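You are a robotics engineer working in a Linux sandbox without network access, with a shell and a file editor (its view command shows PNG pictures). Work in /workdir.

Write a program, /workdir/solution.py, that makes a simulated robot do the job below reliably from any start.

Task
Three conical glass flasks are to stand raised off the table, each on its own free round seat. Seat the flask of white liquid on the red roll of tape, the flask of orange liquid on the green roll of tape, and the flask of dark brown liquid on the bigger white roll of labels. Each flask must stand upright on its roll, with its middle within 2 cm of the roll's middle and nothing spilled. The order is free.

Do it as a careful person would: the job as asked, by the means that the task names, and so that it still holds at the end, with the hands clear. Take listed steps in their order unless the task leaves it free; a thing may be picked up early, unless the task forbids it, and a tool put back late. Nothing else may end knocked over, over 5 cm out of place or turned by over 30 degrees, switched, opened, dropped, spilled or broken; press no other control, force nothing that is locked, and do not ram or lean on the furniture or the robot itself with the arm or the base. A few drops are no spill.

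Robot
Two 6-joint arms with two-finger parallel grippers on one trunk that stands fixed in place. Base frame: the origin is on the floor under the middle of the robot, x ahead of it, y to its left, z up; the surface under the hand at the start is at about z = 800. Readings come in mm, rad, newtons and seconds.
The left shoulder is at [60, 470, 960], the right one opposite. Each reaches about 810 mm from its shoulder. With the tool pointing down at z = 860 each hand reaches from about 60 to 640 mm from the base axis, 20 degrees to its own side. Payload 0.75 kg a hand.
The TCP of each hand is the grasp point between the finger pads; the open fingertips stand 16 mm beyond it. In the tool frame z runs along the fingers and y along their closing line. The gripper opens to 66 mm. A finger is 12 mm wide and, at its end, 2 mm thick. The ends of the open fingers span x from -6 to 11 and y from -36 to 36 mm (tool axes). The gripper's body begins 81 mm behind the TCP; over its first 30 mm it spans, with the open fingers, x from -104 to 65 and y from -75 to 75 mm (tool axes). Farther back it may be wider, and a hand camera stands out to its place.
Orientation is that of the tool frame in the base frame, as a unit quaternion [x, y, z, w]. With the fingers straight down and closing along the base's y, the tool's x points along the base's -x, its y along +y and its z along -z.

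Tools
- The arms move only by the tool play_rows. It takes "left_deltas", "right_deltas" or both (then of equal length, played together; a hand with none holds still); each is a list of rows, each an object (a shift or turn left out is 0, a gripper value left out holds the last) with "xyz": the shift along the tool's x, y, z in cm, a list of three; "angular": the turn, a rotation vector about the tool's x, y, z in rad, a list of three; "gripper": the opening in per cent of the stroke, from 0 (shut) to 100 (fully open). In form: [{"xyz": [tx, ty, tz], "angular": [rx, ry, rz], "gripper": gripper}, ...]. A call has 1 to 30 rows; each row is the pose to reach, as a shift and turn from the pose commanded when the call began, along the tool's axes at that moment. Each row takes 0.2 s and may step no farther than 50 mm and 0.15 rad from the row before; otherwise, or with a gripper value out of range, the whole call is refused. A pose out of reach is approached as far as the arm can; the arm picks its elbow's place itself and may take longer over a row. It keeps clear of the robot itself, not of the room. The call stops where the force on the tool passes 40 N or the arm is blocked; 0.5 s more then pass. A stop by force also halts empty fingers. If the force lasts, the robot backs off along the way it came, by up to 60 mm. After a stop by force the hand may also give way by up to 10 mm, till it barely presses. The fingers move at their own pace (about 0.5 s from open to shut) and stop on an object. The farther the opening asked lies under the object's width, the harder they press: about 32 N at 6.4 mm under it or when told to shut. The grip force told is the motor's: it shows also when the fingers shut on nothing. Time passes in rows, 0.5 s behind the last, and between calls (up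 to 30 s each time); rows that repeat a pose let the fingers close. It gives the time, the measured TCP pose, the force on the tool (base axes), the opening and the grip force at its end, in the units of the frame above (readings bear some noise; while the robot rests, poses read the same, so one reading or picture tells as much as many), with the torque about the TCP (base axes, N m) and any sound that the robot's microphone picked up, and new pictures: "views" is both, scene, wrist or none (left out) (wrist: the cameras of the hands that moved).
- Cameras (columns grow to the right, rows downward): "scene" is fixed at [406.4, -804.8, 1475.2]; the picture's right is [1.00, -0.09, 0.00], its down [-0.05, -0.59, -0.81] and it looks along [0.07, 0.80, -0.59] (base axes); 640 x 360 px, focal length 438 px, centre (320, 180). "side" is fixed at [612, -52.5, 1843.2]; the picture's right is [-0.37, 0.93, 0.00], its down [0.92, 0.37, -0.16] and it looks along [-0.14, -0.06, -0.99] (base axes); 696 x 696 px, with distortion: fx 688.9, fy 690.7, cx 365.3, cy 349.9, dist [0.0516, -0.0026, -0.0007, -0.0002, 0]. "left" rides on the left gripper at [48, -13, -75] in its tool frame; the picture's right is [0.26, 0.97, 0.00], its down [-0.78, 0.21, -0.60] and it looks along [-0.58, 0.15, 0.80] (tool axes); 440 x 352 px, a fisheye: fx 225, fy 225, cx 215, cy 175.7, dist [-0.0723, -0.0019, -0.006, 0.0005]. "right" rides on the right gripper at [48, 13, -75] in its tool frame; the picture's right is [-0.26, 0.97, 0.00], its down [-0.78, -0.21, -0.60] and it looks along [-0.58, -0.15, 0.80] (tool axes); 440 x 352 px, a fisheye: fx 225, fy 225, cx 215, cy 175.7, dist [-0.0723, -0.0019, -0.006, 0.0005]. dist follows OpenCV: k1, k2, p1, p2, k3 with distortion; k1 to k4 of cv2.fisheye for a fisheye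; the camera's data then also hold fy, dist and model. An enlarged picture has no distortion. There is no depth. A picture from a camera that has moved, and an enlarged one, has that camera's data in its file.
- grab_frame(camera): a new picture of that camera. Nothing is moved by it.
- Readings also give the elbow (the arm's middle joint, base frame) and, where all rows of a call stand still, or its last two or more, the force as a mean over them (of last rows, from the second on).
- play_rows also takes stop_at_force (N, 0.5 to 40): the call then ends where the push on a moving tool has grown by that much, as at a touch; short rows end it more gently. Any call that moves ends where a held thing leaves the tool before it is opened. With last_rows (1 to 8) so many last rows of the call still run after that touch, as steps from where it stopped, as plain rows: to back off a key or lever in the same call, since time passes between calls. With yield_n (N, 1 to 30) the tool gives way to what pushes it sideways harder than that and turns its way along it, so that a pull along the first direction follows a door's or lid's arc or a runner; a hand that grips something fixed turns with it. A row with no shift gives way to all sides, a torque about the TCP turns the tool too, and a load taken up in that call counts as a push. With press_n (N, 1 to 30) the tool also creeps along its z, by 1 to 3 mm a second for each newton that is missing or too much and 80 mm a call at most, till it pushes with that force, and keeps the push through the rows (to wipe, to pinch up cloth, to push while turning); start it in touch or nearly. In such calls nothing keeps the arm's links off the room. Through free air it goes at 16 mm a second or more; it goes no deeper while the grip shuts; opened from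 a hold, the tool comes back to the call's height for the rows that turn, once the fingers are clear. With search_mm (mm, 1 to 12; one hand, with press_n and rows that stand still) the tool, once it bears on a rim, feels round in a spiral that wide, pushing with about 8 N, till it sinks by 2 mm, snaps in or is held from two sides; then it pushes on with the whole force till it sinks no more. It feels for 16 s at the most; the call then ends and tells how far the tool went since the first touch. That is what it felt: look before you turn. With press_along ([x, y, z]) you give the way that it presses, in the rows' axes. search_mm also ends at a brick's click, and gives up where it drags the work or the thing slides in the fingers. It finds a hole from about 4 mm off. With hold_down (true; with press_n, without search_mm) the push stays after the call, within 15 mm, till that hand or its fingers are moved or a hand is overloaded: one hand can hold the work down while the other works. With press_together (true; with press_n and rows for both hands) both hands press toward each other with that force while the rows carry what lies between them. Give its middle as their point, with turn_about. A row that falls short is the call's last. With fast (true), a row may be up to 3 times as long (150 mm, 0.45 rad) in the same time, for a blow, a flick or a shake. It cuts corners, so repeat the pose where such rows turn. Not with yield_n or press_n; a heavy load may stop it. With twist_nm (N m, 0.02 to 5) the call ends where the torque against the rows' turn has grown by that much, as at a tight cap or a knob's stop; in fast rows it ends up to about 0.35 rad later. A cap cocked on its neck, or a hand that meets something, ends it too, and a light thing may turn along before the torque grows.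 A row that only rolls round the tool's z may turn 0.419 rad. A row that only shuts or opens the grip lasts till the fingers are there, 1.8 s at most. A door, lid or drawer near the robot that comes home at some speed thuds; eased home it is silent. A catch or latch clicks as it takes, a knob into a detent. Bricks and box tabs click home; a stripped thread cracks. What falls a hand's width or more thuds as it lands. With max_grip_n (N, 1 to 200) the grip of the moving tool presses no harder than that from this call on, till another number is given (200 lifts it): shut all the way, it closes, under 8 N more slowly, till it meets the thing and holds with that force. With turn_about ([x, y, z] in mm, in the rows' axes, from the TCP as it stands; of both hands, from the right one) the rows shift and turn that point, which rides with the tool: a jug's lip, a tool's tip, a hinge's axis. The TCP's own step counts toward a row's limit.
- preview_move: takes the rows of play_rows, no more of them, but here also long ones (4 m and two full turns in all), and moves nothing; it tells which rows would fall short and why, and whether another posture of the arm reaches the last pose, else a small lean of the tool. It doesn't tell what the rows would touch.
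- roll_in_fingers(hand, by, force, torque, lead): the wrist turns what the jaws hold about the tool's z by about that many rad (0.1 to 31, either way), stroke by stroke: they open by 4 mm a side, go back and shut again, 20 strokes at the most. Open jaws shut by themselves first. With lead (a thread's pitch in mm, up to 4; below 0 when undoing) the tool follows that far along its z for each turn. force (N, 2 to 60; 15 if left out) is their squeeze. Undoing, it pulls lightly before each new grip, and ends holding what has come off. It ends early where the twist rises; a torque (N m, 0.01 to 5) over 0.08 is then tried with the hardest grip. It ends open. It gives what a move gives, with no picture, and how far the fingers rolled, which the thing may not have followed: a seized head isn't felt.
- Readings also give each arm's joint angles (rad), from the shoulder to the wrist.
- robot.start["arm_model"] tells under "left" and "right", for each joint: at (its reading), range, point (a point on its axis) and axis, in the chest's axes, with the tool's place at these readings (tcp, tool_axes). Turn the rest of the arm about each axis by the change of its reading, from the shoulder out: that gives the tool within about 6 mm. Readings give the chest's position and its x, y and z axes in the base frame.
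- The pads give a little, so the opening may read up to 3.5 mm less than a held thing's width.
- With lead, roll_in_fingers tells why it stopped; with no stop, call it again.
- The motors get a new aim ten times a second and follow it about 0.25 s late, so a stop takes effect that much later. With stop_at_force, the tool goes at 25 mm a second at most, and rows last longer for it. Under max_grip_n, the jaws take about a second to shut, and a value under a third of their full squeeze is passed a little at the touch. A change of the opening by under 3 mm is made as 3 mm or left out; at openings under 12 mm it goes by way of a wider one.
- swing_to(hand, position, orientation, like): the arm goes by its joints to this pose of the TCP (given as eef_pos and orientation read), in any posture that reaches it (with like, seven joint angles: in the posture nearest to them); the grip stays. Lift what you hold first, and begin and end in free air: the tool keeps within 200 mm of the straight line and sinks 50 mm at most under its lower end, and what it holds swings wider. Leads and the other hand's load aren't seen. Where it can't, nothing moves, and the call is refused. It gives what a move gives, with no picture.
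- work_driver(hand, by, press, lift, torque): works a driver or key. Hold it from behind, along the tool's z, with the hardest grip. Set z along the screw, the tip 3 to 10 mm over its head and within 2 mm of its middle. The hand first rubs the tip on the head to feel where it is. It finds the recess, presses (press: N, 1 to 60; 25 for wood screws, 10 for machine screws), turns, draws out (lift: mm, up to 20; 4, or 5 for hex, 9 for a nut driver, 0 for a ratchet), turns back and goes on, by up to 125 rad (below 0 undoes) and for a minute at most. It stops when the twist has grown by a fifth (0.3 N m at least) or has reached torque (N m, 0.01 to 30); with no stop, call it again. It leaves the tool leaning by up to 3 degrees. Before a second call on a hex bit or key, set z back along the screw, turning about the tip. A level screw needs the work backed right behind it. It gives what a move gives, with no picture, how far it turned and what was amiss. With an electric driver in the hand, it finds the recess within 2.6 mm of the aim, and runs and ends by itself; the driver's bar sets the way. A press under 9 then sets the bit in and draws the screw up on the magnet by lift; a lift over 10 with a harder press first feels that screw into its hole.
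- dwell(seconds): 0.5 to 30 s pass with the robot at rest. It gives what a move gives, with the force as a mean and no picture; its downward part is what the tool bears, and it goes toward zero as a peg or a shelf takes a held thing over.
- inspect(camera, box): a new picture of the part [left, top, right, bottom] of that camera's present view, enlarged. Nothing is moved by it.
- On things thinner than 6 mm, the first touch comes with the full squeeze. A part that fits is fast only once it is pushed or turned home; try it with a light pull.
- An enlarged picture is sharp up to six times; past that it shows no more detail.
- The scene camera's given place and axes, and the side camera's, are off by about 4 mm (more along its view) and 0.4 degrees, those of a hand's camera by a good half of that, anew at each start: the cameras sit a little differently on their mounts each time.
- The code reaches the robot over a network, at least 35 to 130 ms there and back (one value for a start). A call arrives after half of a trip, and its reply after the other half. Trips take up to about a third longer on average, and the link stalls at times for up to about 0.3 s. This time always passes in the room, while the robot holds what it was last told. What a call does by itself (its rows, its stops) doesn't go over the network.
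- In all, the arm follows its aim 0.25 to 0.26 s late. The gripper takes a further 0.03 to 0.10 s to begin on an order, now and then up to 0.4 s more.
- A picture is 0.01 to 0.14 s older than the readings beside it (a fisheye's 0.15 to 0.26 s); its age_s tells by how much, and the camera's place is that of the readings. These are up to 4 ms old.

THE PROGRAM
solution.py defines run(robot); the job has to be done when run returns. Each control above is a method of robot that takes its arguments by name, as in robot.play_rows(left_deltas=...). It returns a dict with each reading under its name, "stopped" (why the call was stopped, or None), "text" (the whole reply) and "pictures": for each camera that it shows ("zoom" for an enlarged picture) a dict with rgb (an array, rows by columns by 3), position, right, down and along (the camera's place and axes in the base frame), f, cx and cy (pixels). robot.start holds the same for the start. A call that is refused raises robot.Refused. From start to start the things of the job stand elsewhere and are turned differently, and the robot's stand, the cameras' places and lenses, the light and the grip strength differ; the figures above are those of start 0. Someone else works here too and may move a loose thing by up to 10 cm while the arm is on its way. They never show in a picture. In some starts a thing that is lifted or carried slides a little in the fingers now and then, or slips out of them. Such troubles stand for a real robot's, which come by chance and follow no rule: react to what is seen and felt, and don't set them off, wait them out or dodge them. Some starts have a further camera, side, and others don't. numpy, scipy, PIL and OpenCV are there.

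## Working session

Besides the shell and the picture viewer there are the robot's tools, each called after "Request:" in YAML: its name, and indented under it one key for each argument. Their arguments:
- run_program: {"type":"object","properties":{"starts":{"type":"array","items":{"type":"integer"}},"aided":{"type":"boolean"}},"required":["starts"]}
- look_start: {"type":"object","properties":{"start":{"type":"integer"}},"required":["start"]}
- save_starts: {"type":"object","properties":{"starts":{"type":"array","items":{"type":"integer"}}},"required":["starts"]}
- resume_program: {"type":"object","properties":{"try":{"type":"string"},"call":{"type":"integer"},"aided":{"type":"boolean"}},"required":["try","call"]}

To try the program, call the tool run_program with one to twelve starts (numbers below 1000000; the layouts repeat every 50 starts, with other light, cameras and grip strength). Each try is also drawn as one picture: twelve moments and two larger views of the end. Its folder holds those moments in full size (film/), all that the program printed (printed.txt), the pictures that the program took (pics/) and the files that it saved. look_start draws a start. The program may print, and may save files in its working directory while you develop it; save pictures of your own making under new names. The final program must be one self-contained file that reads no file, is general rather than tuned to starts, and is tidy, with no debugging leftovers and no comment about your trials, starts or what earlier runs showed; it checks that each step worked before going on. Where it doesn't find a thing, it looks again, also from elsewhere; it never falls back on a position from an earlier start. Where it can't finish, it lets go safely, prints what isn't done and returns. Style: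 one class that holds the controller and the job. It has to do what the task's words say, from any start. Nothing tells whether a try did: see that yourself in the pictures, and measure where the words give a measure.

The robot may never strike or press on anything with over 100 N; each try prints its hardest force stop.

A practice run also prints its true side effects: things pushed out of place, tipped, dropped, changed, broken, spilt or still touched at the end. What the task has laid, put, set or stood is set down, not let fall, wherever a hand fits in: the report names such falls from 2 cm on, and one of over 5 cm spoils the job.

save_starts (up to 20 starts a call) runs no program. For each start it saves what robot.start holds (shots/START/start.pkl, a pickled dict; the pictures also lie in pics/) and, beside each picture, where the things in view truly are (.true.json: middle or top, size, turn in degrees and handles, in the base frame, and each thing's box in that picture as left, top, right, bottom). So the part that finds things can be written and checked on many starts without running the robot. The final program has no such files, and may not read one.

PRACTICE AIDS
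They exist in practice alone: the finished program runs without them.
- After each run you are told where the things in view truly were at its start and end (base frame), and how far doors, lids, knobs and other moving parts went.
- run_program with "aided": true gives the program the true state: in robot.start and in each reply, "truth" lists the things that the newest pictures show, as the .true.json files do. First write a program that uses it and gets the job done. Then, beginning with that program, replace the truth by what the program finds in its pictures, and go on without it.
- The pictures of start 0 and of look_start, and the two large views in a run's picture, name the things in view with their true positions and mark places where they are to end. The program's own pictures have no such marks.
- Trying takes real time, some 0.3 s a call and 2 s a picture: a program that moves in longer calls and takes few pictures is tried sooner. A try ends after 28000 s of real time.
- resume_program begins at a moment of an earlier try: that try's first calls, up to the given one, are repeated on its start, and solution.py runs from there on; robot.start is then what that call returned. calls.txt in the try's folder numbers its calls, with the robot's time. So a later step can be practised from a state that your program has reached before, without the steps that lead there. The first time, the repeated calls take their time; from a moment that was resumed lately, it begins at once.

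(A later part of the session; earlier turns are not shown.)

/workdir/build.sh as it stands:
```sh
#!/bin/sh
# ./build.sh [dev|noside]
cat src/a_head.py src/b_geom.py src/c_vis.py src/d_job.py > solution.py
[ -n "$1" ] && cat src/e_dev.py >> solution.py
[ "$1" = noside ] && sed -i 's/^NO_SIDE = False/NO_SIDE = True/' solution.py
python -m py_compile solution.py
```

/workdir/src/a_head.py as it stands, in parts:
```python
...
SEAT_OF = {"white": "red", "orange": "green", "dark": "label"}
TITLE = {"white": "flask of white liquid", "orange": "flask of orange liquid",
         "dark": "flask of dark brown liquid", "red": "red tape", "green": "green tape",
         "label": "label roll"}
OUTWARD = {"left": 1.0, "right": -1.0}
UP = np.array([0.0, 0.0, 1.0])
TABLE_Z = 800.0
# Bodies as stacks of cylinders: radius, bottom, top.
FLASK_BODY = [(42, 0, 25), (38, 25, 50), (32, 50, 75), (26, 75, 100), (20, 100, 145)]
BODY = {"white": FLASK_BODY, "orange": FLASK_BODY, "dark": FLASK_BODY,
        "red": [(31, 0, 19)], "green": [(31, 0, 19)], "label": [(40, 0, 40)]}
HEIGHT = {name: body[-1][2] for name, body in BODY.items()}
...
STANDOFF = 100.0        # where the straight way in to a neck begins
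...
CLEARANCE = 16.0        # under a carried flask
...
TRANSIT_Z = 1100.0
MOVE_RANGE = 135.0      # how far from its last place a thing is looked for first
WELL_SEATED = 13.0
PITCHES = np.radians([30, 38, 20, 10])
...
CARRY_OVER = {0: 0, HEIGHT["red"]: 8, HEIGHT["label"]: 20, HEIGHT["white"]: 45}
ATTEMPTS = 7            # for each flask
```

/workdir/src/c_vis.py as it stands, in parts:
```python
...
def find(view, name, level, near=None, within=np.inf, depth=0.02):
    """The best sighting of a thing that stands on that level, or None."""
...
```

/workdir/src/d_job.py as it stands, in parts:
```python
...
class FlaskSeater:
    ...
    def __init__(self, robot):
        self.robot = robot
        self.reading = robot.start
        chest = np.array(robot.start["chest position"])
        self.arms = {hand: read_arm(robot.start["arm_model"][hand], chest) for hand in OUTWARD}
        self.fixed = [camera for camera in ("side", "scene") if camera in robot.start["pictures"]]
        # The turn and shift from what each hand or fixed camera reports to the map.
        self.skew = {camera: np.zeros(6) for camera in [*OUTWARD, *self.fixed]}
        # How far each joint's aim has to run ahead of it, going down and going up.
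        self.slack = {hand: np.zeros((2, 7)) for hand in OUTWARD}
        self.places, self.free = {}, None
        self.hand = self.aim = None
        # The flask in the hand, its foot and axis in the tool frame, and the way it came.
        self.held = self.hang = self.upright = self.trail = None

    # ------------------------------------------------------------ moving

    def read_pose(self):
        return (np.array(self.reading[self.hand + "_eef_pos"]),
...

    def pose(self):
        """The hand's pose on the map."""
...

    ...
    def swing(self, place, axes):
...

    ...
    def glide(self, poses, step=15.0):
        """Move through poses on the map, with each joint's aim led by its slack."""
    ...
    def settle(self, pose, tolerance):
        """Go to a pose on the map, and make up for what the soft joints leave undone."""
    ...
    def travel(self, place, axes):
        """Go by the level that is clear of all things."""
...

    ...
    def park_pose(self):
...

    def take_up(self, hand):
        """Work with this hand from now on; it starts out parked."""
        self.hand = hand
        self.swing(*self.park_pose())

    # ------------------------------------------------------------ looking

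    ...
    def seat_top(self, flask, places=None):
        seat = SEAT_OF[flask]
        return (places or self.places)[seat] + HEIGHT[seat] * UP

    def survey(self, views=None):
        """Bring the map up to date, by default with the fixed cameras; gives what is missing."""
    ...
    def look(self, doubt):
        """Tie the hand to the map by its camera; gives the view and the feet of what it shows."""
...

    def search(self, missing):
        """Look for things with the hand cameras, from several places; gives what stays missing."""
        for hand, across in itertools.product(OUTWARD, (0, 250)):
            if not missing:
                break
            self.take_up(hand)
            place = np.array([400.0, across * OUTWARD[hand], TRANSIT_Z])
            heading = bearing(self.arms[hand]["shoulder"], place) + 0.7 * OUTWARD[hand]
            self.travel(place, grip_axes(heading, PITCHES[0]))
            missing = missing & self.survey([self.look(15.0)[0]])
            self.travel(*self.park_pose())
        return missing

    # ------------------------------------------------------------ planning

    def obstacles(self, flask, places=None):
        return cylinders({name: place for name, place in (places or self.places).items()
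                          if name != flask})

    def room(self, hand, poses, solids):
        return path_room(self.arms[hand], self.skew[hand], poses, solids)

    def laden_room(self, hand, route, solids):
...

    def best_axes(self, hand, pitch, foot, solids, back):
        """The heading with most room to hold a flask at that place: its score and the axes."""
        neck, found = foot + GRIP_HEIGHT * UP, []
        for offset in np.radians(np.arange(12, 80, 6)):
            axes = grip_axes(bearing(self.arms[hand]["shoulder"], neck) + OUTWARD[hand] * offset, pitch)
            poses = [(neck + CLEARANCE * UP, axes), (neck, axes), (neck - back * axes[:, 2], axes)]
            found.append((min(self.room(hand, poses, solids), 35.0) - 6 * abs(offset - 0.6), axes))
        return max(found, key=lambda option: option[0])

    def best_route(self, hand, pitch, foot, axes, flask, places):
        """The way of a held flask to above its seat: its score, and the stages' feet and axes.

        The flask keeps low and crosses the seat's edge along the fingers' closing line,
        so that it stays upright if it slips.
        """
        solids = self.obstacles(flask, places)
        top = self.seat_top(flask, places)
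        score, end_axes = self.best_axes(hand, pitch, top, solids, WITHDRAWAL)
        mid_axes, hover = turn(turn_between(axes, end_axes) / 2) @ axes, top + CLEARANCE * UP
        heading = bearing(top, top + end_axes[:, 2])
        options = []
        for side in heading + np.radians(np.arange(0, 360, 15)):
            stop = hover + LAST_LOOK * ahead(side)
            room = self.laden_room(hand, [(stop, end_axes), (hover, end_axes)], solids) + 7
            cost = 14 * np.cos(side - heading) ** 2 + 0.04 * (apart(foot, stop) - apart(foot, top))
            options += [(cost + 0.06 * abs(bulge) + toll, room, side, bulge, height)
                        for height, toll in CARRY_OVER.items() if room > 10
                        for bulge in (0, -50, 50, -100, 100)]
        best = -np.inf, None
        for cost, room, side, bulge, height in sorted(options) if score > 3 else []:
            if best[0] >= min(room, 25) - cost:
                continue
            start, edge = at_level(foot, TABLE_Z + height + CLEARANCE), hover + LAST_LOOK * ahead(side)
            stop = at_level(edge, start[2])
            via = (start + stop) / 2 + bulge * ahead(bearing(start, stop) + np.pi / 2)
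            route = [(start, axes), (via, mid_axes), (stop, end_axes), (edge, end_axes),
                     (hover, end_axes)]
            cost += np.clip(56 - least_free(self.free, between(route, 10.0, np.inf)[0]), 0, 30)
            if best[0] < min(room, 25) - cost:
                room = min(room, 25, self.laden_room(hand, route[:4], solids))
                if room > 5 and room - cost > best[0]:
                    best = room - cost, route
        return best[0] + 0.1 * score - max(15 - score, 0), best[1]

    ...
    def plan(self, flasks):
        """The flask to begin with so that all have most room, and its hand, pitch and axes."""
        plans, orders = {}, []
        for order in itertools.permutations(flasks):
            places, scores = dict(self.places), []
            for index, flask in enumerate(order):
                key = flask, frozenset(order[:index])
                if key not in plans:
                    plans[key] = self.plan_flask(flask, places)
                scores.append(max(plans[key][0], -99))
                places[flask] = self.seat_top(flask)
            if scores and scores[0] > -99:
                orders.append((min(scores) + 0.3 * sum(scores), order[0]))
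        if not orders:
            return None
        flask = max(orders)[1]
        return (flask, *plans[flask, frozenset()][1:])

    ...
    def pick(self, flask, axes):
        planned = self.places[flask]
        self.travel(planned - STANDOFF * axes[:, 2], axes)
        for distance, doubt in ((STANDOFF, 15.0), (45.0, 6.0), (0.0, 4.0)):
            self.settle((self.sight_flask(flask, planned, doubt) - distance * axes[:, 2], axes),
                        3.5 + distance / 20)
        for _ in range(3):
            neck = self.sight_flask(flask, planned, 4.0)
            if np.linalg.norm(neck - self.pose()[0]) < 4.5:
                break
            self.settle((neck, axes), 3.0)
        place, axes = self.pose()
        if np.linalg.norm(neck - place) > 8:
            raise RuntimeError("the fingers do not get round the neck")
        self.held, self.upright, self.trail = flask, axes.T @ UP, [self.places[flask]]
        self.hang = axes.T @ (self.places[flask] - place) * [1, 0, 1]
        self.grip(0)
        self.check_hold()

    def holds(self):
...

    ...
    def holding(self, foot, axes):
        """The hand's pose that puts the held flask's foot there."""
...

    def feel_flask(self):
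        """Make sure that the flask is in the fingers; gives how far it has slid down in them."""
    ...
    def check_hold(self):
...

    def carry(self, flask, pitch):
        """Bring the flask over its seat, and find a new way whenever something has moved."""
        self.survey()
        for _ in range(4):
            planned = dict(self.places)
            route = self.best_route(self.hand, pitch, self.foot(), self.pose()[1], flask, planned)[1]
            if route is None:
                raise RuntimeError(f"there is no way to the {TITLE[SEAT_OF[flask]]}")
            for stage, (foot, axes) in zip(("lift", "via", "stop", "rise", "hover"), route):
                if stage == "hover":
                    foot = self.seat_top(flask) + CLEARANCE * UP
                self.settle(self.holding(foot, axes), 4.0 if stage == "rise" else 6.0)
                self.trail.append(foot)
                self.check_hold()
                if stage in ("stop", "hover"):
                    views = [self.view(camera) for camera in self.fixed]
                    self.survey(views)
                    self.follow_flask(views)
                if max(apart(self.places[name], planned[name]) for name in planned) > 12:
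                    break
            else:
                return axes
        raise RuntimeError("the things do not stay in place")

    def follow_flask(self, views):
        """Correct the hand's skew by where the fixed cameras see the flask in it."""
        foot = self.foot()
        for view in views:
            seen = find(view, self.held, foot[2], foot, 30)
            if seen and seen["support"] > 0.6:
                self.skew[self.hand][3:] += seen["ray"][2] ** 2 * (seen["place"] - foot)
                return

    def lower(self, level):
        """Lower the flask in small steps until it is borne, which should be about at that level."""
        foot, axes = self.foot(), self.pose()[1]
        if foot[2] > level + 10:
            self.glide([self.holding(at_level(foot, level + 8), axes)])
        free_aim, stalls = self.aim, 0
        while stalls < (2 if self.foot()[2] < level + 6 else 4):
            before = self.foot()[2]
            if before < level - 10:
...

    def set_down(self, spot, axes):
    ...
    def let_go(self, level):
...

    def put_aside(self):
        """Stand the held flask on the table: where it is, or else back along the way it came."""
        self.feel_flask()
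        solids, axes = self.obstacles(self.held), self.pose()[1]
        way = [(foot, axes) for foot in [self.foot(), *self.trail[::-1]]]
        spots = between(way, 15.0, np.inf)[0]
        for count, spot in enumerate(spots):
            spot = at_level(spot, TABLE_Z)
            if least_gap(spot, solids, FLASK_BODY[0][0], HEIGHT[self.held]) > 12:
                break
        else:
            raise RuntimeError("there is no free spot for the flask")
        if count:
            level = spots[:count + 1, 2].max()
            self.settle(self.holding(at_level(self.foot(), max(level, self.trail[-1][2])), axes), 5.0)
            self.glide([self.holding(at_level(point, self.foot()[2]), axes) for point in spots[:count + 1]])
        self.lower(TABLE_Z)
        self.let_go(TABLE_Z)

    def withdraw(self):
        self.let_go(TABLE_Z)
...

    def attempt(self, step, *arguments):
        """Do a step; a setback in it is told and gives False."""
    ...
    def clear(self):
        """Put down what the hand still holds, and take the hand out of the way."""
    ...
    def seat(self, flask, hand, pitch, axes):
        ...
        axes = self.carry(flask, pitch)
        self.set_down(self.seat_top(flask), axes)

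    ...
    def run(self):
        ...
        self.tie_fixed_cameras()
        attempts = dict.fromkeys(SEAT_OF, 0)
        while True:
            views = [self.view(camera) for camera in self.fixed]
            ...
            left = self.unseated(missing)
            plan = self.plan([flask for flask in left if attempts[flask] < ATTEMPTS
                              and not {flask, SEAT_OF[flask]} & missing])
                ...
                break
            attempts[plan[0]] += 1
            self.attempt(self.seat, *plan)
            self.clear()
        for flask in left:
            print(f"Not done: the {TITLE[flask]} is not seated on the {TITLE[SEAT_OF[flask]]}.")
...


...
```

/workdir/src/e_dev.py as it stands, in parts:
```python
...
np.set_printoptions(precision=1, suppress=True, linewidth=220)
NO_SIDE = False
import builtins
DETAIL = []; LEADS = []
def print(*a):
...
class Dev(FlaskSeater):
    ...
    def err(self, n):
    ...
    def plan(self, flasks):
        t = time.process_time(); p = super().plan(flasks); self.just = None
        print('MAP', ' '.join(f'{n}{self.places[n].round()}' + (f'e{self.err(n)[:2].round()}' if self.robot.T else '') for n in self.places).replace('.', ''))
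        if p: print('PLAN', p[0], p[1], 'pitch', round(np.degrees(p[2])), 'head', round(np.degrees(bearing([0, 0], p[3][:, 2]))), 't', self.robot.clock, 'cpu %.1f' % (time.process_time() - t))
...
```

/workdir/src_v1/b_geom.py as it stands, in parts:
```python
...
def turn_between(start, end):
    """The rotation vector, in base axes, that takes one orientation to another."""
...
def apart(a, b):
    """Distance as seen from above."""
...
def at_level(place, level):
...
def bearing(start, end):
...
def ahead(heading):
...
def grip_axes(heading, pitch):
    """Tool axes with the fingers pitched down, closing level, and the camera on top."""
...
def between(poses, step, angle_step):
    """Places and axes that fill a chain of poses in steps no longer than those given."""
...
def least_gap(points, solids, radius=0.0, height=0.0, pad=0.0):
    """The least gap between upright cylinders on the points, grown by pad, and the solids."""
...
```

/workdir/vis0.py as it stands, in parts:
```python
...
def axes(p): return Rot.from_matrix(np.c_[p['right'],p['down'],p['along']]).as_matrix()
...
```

```bash
cd /workdir; python - <<'E'
s=open('src/d_job.py').read()
def rep(a,b,new):
    global s
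    i=s.index(a); j=s.index(b,i+1) if b else len(s)
    s=s[:i]+new+s[j:]
s=s.replace('''        self.hand = hand
        self.swing(*self.park_pose())
''','''        self.hand = hand
        self.aim = self.read_pose()
        self.swing(*self.park_pose())
''')
rep('    def search(','    # ------------------------------------------------------------ planning','''    def overlook(self, hand, across):
        self.take_up(hand)
        place = np.array([400.0, across * OUTWARD[hand], TRANSIT_Z])
        heading = bearing(self.arms[hand]["shoulder"], place) + 0.7 * OUTWARD[hand]
        self.travel(place, grip_axes(heading, PITCHES[0]))

    def search(self, missing):
        """Look for things with the hand cameras, from several places; gives what stays missing."""
        for across, hand in itertools.product((0, 250), OUTWARD):
            if not missing:
                break
            if self.attempt(self.overlook, hand, across):
                missing = missing & self.survey([self.look(15.0)[0]])
            self.clear()
        return missing

    def moved_since(self, places):
        return [name for name, place in places.items() if apart(self.places[name], place) > 12]

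''')
s=s.replace('''        planned = self.places[flask]
        self.travel(planned - STANDOFF * axes[:, 2], axes)
        for distance, doubt in ((STANDOFF, 15.0), (45.0, 6.0), (0.0, 4.0)):
''','''        places, planned = dict(self.places), self.places[flask]
        self.travel(planned - STANDOFF * axes[:, 2], axes)
        for distance, doubt in ((STANDOFF, 15.0), (45.0, 6.0), (0.0, 4.0)):
            if distance:
                self.survey()
            for name in self.moved_since(places):
                raise RuntimeError(f"the {TITLE[name]} has moved")
''')
rep('    def carry(','    def follow_flask','''    def bring(self, foot, axes, tolerance=6.0):
        self.settle(self.holding(foot, axes), tolerance)
        self.trail.append(foot)
        self.check_hold()

    def carry(self, flask, pitch):
        """Bring the flask over its seat, and find a new way whenever something has moved."""
        seat = SEAT_OF[flask]
        self.survey()
        for _ in range(4):
            places = dict(self.places)
            route = self.best_route(self.hand, pitch, self.foot(), self.pose()[1], flask, places)[1]
            if route is None:
                raise RuntimeError(f"there is no way to the {TITLE[seat]}")
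            *low, (edge, axes), _ = route
            for point in low:
                self.bring(*point)
                self.watch()
                if self.moved_since(places):
                    break
            else:
                hover = self.seat_top(flask) + CLEARANCE * UP
                brink = BODY[seat][0][0] + FLASK_BODY[0][0] + 9
                self.settle(self.holding(edge, axes), 6.0)
                self.bring(hover + brink * ahead(bearing(hover, edge)), axes, 4.0)
                self.bring(hover, axes)
                self.watch()
                if not self.moved_since(places):
                    return axes
        raise RuntimeError("the things do not stay in place")

''')
rep('    def follow_flask','    def lower','''    def watch(self):
        """Bring the map up to date, and correct the hand's skew by the flask that it holds."""
        views, foot = [self.view(camera) for camera in self.fixed], self.foot()
        self.survey(views)
        for view in views:
            seen = find(view, self.held, foot[2], foot, 30)
            if seen and seen["support"] > 0.6:
                self.skew[self.hand][3:] += seen["ray"][2] ** 2 * (seen["place"] - foot)
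                return

''')
s=s.replace('''        seat = SEAT_OF[flask]
        self.survey()
        for _ in range(4):''','''        seat = SEAT_OF[flask]
        for _ in range(4):''')
s=s.replace('''        attempts = dict.fromkeys(SEAT_OF, 0)
''','''        patience = dict.fromkeys(SEAT_OF, PATIENCE)
''').replace('if attempts[flask] < ATTEMPTS','if patience[flask] > 0').replace('''            attempts[plan[0]] += 1
            self.attempt(self.seat, *plan)
            self.clear()
''','''            self.trail = None
            self.attempt(self.seat, *plan)
            self.clear()
            patience[plan[0]] -= 1 if self.trail else 3
''')
open('src/d_job.py','w').write(s)
s=open('src/a_head.py').read()
s=s.replace("ATTEMPTS = 7            # for each flask","PATIENCE = 15           # attempts for each flask; one that ends without a grip counts thrice")
open('src/a_head.py','w').write(s)

s=open('src/e_dev.py').read()
s=s.replace('''    def follow_flask(self, views):
        f0 = self.foot(); super().follow_flask(views);''','''    def moved_since(self, places):
        m = super().moved_since(places)
        for n in m: print('  ** MAP JUMP', n, places[n], '->', self.places[n], 'err', self.err(n), 't', self.robot.clock)
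        return m
    injected = ()
    def play(self, aims, **extra):
        if self.inject is not None and not extra:
            k, self.inject = self.inject, None; (start, frame) = self.aim
            w = self.reading[self.hand + '_gripper_width']
            rows = [{"xyz": (frame.T @ (p - start) / 10).tolist(), "angular": (frame.T @ turn_between(frame, a)).tolist(), 'gripper': (w + 5) / .66 if k <= i < k + 2 else 0} for i, (p, a) in enumerate(aims)]
            self.reading = self.robot.play_rows(**{self.hand + "_deltas": rows})
            if self.reading['stopped']: self.aim = self.read_pose(); raise RuntimeError(self.reading['stopped'])
            self.aim = aims[-1]; return
        super().play(aims, **extra)
    inject = None
    def bring(self, foot, axes, tolerance=6.0):
        if INJECT == 'slip' and apart(foot, self.seat_top(self.held)) < 1 and self.held not in self.injected:
            self.injected += (self.held,); self.inject = int(RNG.integers(0, 3)); print('  ** INJECT slip', self.held, 'row', self.inject, 't', self.robot.clock)
        super().bring(foot, axes, tolerance)
    def watch(self):
        f0 = self.foot(); super().watch();''')
s=s.replace("NO_SIDE = False","NO_SIDE = False\nINJECT = ''\nRNG = np.random.default_rng()")
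s=s.replace('''        t = time.process_time(); p = super().plan(flasks); self.just = None
''','''        if INJECT == 'move' and flasks and len(flasks) not in self.injected:
            self.injected += (len(flasks),); f = super().plan(flasks)[0]; n = RNG.choice([f, SEAT_OF[f]])
            for _ in range(99):
                q = self.places[n] + RNG.uniform(20, 100) * ahead(RNG.uniform(0, 7))
                if least_gap(q, self.obstacles(n), 42, 100) > 15 and 380 < q[0] < 700: self.places[n] = q; print('  ** INJECT move', n, q - self.robot.T[n]); break
        t = time.process_time(); p = super().plan(flasks); self.just = None
''')
open('src/e_dev.py','w').write(s)
open('build.sh','w').write('''#!/bin/sh
# ./build.sh [dev|noside] [slip|move]
cat src/a_head.py src/b_geom.py src/c_vis.py src/d_job.py > solution.py
[ -n "$1" ] && cat src/e_dev.py >> solution.py
[ "$1" = noside ] && sed -i 's/^NO_SIDE = False/NO_SIDE = True/' solution.py
[ -n "$2" ] && sed -i "s/^INJECT = ''/INJECT = '$2'/" solution.py
python -m py_compile solution.py
''')
E
./build.sh dev slip
```

```text
(no output)
```

Request:
run_program:
  starts: [17,18,20,21]
  aided: true

```text
start 17: the program ran to its end; ended at 273 s after 298 calls; force stops 0; side effects: conical flask tipped; spilled 58 ml or g; conical flask was dropped, not set down; something was spilt; picture: runs/012_start17/film.png
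truly, at the start (base frame, mm): conical flask middle [420.0, 150.0, 872.0], turned -180.0 degrees; insulating tape middle [581.0, 185.0, 809.0], turned -117.0 degrees; conical flask middle [420.0, 0.0, 872.0], turned -180.0 degrees; insulating tape middle [537.0, 50.0, 809.0], turned 107.0 degrees; conical flask middle [420.0, -150.0, 872.0], turned -180.0 degrees; label roll middle [535.0, -260.0, 820.0], turned 6.0 degrees; pliers middle [550.0, -428.0, 808.0], turned -5.0 degrees
truly, at the end (base frame, mm): conical flask middle [579.0, 184.0, 891.0], turned -173.0 degrees; conical flask middle [549.0, 88.0, 891.0], turned -155.0 degrees; insulating tape middle [551.0, 87.0, 809.0], turned 92.0 degrees; conical flask middle [656.0, -158.0, 830.0], turned 72.0 degrees; label roll middle [535.0, -260.0, 820.0], turned 6.0 degrees; cross screwdriver middle [550.0, -500.0, 815.0], turned -170.0 degrees; pliers middle [550.0, -428.0, 808.0], turned -5.0 degrees
  ** INJECT slip white row 1 t 36.5
Setback of the left hand: the fingers do not hold the neck
  ** INJECT slip orange row 2 t 115.7
  ** MOVED green [537.   50.  799.5] -> [552.   87.  799.5] tilt 0 t 117.6 tcp [517.1 -21.1 954.4] dist 172 held orange
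  ** SLID orange [-18.4  -0.1   3.4] t 117.6
Setback of the left hand: the flask has slid in the fingers
  ** INJECT slip dark row 0 t 199.8
Setback of the right hand: the fingers do not hold the neck
Setback of the right hand: the flask of dark brown liquid is not where it was
Setback of the right hand: the flask of dark brown liquid is not where it was
Setback of the right hand: the flask of dark brown liquid is not where it was
Setback of the right hand: the flask of dark brown liquid is not where it was
Setback of the right hand: the flask of dark brown liquid is not where it was
Not done: the flask of dark brown liquid is not seated on the label roll.
RESULT white: 4 (est 3) z 19 tilt 0; orange: 2 (est 3) z 19 tilt 0; dark: 158 (est 32) z -42 tilt 99; t 273.0

start 18: the program ran to its end; ended at 261 s after 298 calls; force stops 0; side effects: insulating tape was pushed out of place; picture: runs/012_start18/film.png
truly, at the start (base frame, mm): conical flask middle [420.0, 50.0, 872.0], turned -180.0 degrees; insulating tape middle [609.0, 76.0, 809.0], turned 122.0 degrees; conical flask middle [420.0, -100.0, 872.0], turned -180.0 degrees; insulating tape middle [551.0, -28.0, 809.0], turned 70.0 degrees; conical flask middle [420.0, -250.0, 872.0], turned -180.0 degrees; label roll middle [644.0, -149.0, 820.0], turned 165.0 degrees; pliers middle [550.0, -528.0, 808.0], turned -5.0 degrees
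truly, at the end (base frame, mm): conical flask middle [608.0, 78.0, 891.0], turned 178.0 degrees; insulating tape middle [611.0, 74.0, 809.0], turned 123.0 degrees; conical flask middle [546.0, -49.0, 872.0], turned 173.0 degrees; insulating tape middle [557.0, 36.0, 809.0], turned 63.0 degrees; conical flask middle [640.0, -147.0, 912.0], turned -171.0 degrees; label roll middle [644.0, -149.0, 820.0], turned 165.0 degrees; pliers middle [550.0, -528.0, 808.0], turned -5.0 degrees; cross screwdriver middle [550.0, -600.0, 815.0], turned -170.0 degrees; sponge middle [450.0, 790.0, 816.0]
  ** INJECT slip white row 0 t 37.1
Setback of the left hand: the fingers do not hold the neck
  ** SLID white [-25.2   0.1  11.8] t 67.2
Setback of the left hand: the flask has slid in the fingers
Setback of the left hand: there is no free spot for the flask
Setback of the left hand: there is no free spot for the flask
  ** INJECT slip orange row 2 t 149.2
  ** MOVED green [551.  -28.  799.5] -> [557.   36.  799.5] tilt 0 t 151.2 tcp [ 539.6 -111.1  956.6] dist 178 held orange
Setback of the right hand: the fingers do not hold the neck
  ** SLID dark [-13.8  -0.2   6.9] t 179.1
Setback of the right hand: the flask has slid in the fingers
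  ** INJECT slip dark row 1 t 211.6
Setback of the right hand: the fingers do not hold the neck
Not done: the flask of orange liquid is not seated on the green tape.
RESULT white: 5 (est 2) z 19 tilt 0; orange: 86 (est 86) z 0 tilt 0; dark: 4 (est 4) z 40 tilt 0; t 260.9

start 20: the program ran to its end; ended at 247 s after 278 calls; force stops 0; side effects: none; picture: runs/012_start20/film.png
truly, at the start (base frame, mm): conical flask middle [420.0, 100.0, 872.0], turned 180.0 degrees; insulating tape middle [567.0, 193.0, 809.0], turned 50.0 degrees; conical flask middle [420.0, -50.0, 872.0], turned 180.0 degrees; insulating tape middle [591.0, -24.0, 809.0], turned 71.0 degrees; conical flask middle [420.0, -200.0, 872.0], turned 180.0 degrees; label roll middle [636.0, -224.0, 820.0], turned 41.0 degrees; pliers middle [550.0, -478.0, 808.0], turned -5.0 degrees
truly, at the end (base frame, mm): conical flask middle [567.0, 191.0, 891.0], turned -154.0 degrees; conical flask middle [589.0, -23.0, 891.0], turned -172.0 degrees; conical flask middle [639.0, -224.0, 912.0], turned -173.0 degrees; label roll middle [637.0, -222.0, 820.0], turned 41.0 degrees; pliers middle [550.0, -478.0, 808.0], turned -5.0 degrees; cross screwdriver middle [550.0, -550.0, 815.0], turned -170.0 degrees
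  ** INJECT slip white row 0 t 36.1
Setback of the left hand: the fingers do not hold the neck
  ** INJECT slip orange row 1 t 116.8
Setback of the left hand: the fingers do not hold the neck
  ** INJECT slip dark row 0 t 158.6
Setback of the right hand: the fingers do not hold the neck
  ** SLID dark [ 7.2 -0.6 -2.1] t 224.1
RESULT white: 2 (est 1) z 19 tilt 0; orange: 1 (est 4) z 19 tilt 0; dark: 3 (est 1) z 40 tilt 0; t 246.5

start 21: the program ran to its end; ended at 287 s after 321 calls; force stops 0; side effects: none; picture: runs/012_start21/film.png
truly, at the start (base frame, mm): conical flask middle [470.0, 100.0, 872.0], turned -180.0 degrees; insulating tape middle [649.0, 42.0, 809.0], turned -93.0 degrees; conical flask middle [470.0, -50.0, 872.0], turned -180.0 degrees; insulating tape middle [642.0, -86.0, 809.0], turned -159.0 degrees; conical flask middle [470.0, -200.0, 872.0], turned -180.0 degrees; label roll middle [628.0, -205.0, 820.0], turned 109.0 degrees
truly, at the end (base frame, mm): conical flask middle [655.0, 1.0, 891.0], turned 136.0 degrees; conical flask middle [641.0, -86.0, 891.0], turned 158.0 degrees; insulating tape middle [639.0, -87.0, 809.0], turned -159.0 degrees; conical flask middle [631.0, -205.0, 912.0], turned 173.0 degrees; label roll middle [628.0, -205.0, 820.0], turned 109.0 degrees; pliers middle [600.0, -478.0, 808.0], turned -5.0 degrees; cross screwdriver middle [600.0, -550.0, 815.0], turned -170.0 degrees
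  ** INJECT slip white row 2 t 36.6
  ** MOVED red [649.   42.  799.5] -> [653.    1.  799.5] tilt 0 t 38.5 tcp [646.1 126.6 959.4] dist 181 held white
Setback of the left hand: the fingers do not hold the neck
  ** SLID orange [-19.8   0.4   1.6] t 75.1
Setback of the right hand: the flask has slid in the fingers
  ** INJECT slip orange row 1 t 113.9
Setback of the right hand: the fingers do not hold the neck
  ** INJECT slip dark row 0 t 237.4
Setback of the right hand: the fingers do not hold the neck
RESULT white: 1 (est 3) z 19 tilt 0; orange: 2 (est 1) z 19 tilt 0; dark: 3 (est 4) z 40 tilt 0; t 287.1
```

```bash
cd /workdir; f(){ grep -v "settle\|follow\|glide" runs/012_start$1/detail.txt | sed 's/rot.*shift \[[^]]*\]//; s/\] slid/]/' | cut -c1-185; }; f 18 | grep -A34 "INJECT slip white"; echo; f 21 | grep -A40 "INJECT slip orange" | grep -v "hold w"
```

```text
  ** INJECT slip white row 0 t 37.1
Setback of the left hand: the fingers do not hold the neck
MAP red[612  76 800]e[ 3 -0] white[592 157 800]e[ 2 -1] green[554 -29 800]e[ 3 -1] orange[ 423 -101  800]e[ 3 -1] label[ 648 -150  800]e[ 4 -1] dark[ 424 -251  800]e[ 4 -1]
PLAN white left pitch 30 head 6 t 50.2 cpu 0.5
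  look 15  green:1 orange:0 red:1 white:1
  look 6  label:0 red:0 white:0
  look 4  label:0 red:0 white:0
  look 4  red:0 white:0
  hold w 31.5 neck [ 0.2  2.5 -4. ]  slid 4.2 foot [591.  151.6 800.4] t 65.1 zerr -0.6 tilt 1
  ** SLID white [-25.2   0.1  11.8] t 67.2
  hold w 33.6 neck [-24.9   2.6   7.8]  slid 27.8 foot [589.  152.2 804.7] t 67.2 zerr -0.3 tilt 1
Setback of the left hand: the flask has slid in the fingers
  hold w 33.6 neck [-25.1   2.5   8.7]  slid 0.9 foot [590.2 151.9 806.1] t 68.3 zerr 0.1 tilt 1
Setback of the left hand: there is no free spot for the flask
  hold w 33.6 neck [-24.7   2.4   7.9]  slid 0.9 foot [590.1 152.  807.5] t 69.5 zerr 0.5 tilt 1
Setback of the left hand: there is no free spot for the flask
  down [4.5 1.4 1.4 1.5] xy [-17.9  76. ]
MAP red[612  76 800]e[ 3 -0] white[594 154 800]e[ 1 -1] green[554 -29 800]e[ 3 -1] orange[ 423 -101  800]e[ 3 -1] label[ 648 -150  800]e[ 4 -1] dark[ 424 -251  800]e[ 4 -1]
PLAN white left pitch 30 head 5 t 82.3 cpu 0.5
  look 15  green:1 orange:0 red:1 white:1
  look 6  label:0 red:0 white:0
  look 4  label:0 red:0 white:0
  look 4  red:0 white:0
  hold w 31.8 neck [-2.1  2.7 -1.9]  slid 4.8 foot [593.6 150.2 800.9] t 97.3 zerr -0.1 tilt 1
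  hold w 31.8 neck [-1.6  2.6 -1.7]  slid 0.6 foot [593.3 152.1 836.4] t 99.4 zerr -1.6 tilt 1
  hold w 31.8 neck [-1.7  2.8 -1.7]  slid 0.2 foot [599.1 167.1 834.7] t 101.2 zerr -0.3 tilt 1
  hold w 31.8 neck [-1.4  2.3 -2.6]  slid 1.1 foot [613.1 184.5 834.4] t 102.9 zerr 0.4 tilt 0
  hold w 31.8 neck [-2.   2.8 -1.9]  slid 1.1 foot [608.3 157.4 831.7] t 105.2 zerr -0.3 tilt 0
  hold w 31.8 neck [-1.9  2.5 -1.7]  slid 0.4 foot [609.  76. 834.] t 107.1 zerr -2.0 tilt 1
  down [ 6.6  2.7 -0.2 -0.9 -0.8] xy [ 0.6 -0.2]
  hold w 31.8 neck [-2.   2.8 -1.9]  slid 0.4 foot [612.5  75.2 818.1] t 112.3 zerr -1.9 tilt 1
MAP red[612  76 800]e[1 2] white[610  77 819]e[ 2 -1] green[554 -29 800]e[ 3 -1] orange[ 423 -101  800]e[ 3 -1] label[ 648 -150  800]e[ 4 -1] dark[ 424 -251  800]e[ 4 -1]
PLAN orange right pitch 30 head 9 t 121.1 cpu 0.2
  look 15  dark:2 green:2 label:0 orange:1 white:0
  look 6  dark:1 green:1 label:1 orange:1 white:1

  ** INJECT slip orange row 1 t 113.9
Setback of the right hand: the fingers do not hold the neck
MAP red[654  -2 800]e[ 1 -3] white[642 107 800]e[ 1 -4] green[643 -89 800]e[ 1 -3] orange[577 -52 800]e[ 1 -3] label[ 629 -208  800]e[ 1 -3] dark[ 472 -203  800]e[ 2 -3]
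PLAN orange right pitch 30 head 3 t 127.2 cpu 1.3
  look 15  green:2 orange:2 red:1 white:4
  look 6  green:0 label:0 orange:1 white:0
  look 4  label:1 orange:1 white:2
  look 4  orange:0
  down [3.  2.8 2.6] xy [ 1.  -2.1]
MAP red[654  -2 800]e[ 1 -3] white[642 107 800]e[ 1 -4] green[643 -89 800]e[ 4 -2] orange[642 -89 819]e[ 1 -3] label[ 629 -208  800]e[ 1 -3] dark[ 472 -203  800]e[ 2 -3]
PLAN white left pitch 20 head 4 t 169.0 cpu 0.1
  look 15  orange:1 red:1 white:1
  look 6  white:0
  look 4  white:0
  look 4  orange:2 white:2
  down [ 3.8  0.5 -2.6 -2.4 -2.6] xy [1.7 1.1]
MAP red[654  -2 800]e[-0 -2] white[656  -2 819]e[ 1 -3] green[643 -89 800]e[ 4 -2] orange[642 -89 819]e[ 1 -3] label[ 629 -208  800]e[ 1 -3] dark[ 472 -203  800]e[ 2 -3]
PLAN dark right pitch 30 head -3 t 213.4 cpu 0.0
  look 15  dark:1 label:1 orange:0 white:0
  look 6  dark:0 orange:1 white:1
  look 4  dark:1 orange:1 white:1
  look 4  dark:0 label:0 orange:0 white:1
  look 4  dark:0 label:0 orange:1 white:0
```

View /workdir/runs/012_start18/film.png

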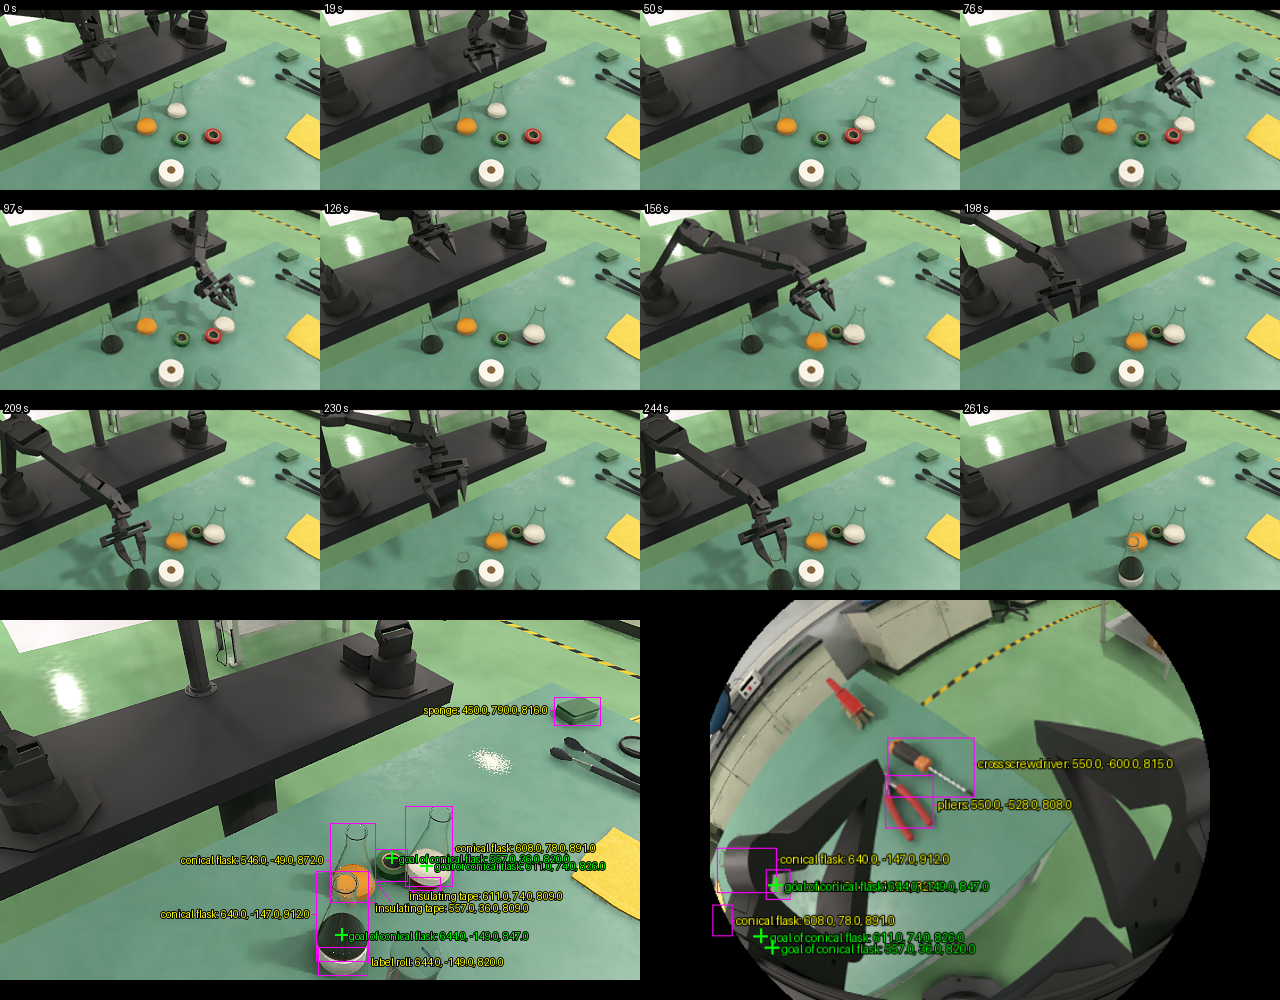

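```bash
cd /workdir; python - <<'E'
s=open('src/d_job.py').read()
def rep(a,b,new):
    global s
    i=s.index(a); j=s.index(b,i+1) if b else len(s)
    s=s[:i]+new+s[j:]
def sub(a,b):
    global s
    assert a in s,a
    s=s.replace(a,b)
sub('''    def best_axes(''','''    def goal(self, flask, places=None):
        """Where a flask is to stand: in its seat's middle, or a little off to make room."""
        places = places or self.places
        top, shift = self.seat_top(flask, places), np.zeros(3)
        for other, seat in SEAT_OF.items():
            if other != flask and {other, seat} <= places.keys():
                beside, share = (other, 1.0) if places[other][2] > TABLE_Z else (seat, 0.5)
                lack = max(2 * FLASK_RADIUS + 9 - apart(top, places[beside]), 0)
                shift += share * lack * ahead(bearing(places[beside], top))
        return top + shift * 9 / max(np.linalg.norm(shift), 9)

    def best_axes(''')
sub('''        top = self.seat_top(flask, places)
        score, end_axes''','''        top = self.goal(flask, places)
        score, end_axes''')
sub("places[flask] = self.seat_top(flask)","places[flask] = self.goal(flask, places)")
sub("hover = self.seat_top(flask) + CLEARANCE * UP","hover = self.goal(flask) + CLEARANCE * UP")
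sub("self.set_down(self.seat_top(flask), axes)","self.set_down(self.goal(flask), axes)")
sub("brink = BODY[seat][0][0] + FLASK_BODY[0][0] + 9","brink = BODY[seat][0][0] + FLASK_RADIUS + 9")
sub('''                        for height, toll in CARRY_OVER.items() if room > 10
''','''                        for height, toll in CARRY_OVER.items()
                        if room > 9 and TABLE_Z + height > self.trail_start(flask, places) - 1
''') if 0 else None
sub('''                        for height, toll in CARRY_OVER.items() if room > 10
''','''                        for height, toll in CARRY_OVER.items() if room > 9
''')
sub('''                if room > 5 and room - cost > best[0]:
''','''                at_start = self.laden_room(hand, route[:1], solids)
                if room > np.clip(at_start - 1, -3, 5) and room - cost > best[0]:
''')
rep('    def put_aside','    def withdraw','''    def put_aside(self):
        """Stand the held flask on the table where it is, or else back along the way it came."""
        self.feel_flask()
        solids, axes = self.obstacles(self.held), self.pose()[1]
        way = between([(foot, axes) for foot in [self.foot(), *self.trail[::-1]]], 15.0, np.inf)[0]
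        level = self.trail[0][2]
        for index, spot in enumerate(way):
            if least_gap(at_level(spot, TABLE_Z), solids, FLASK_RADIUS, HEIGHT[self.held]) > 12:
                way, level = way[:index + 1], TABLE_Z
                break
        if apart(way[0], way[-1]) > 8:
            height = max(way[:, 2].max(), self.trail[-1][2])
            self.settle(self.holding(at_level(way[0], height), axes), 5.0)
            self.glide([self.holding(at_level(spot, height), axes) for spot in way])
        self.lower(level)
        self.let_go(level)

''')
open('src/d_job.py','w').write(s)
s=open('src/a_head.py').read()
sub("FLASK_BODY = [(42, 0, 25), (38, 25, 50), (32, 50, 75), (26, 75, 100), (20, 100, 145)]","FLASK_RADIUS = 42\nFLASK_BODY = [(FLASK_RADIUS, 0, 25), (38, 25, 50), (32, 50, 75), (26, 75, 100), (20, 100, 145)]")
sub("WELL_SEATED = 13.0","WELL_SEATED = 14.0")
open('src/a_head.py','w').write(s)
E
./build.sh noside
```

```text
(no output)
```

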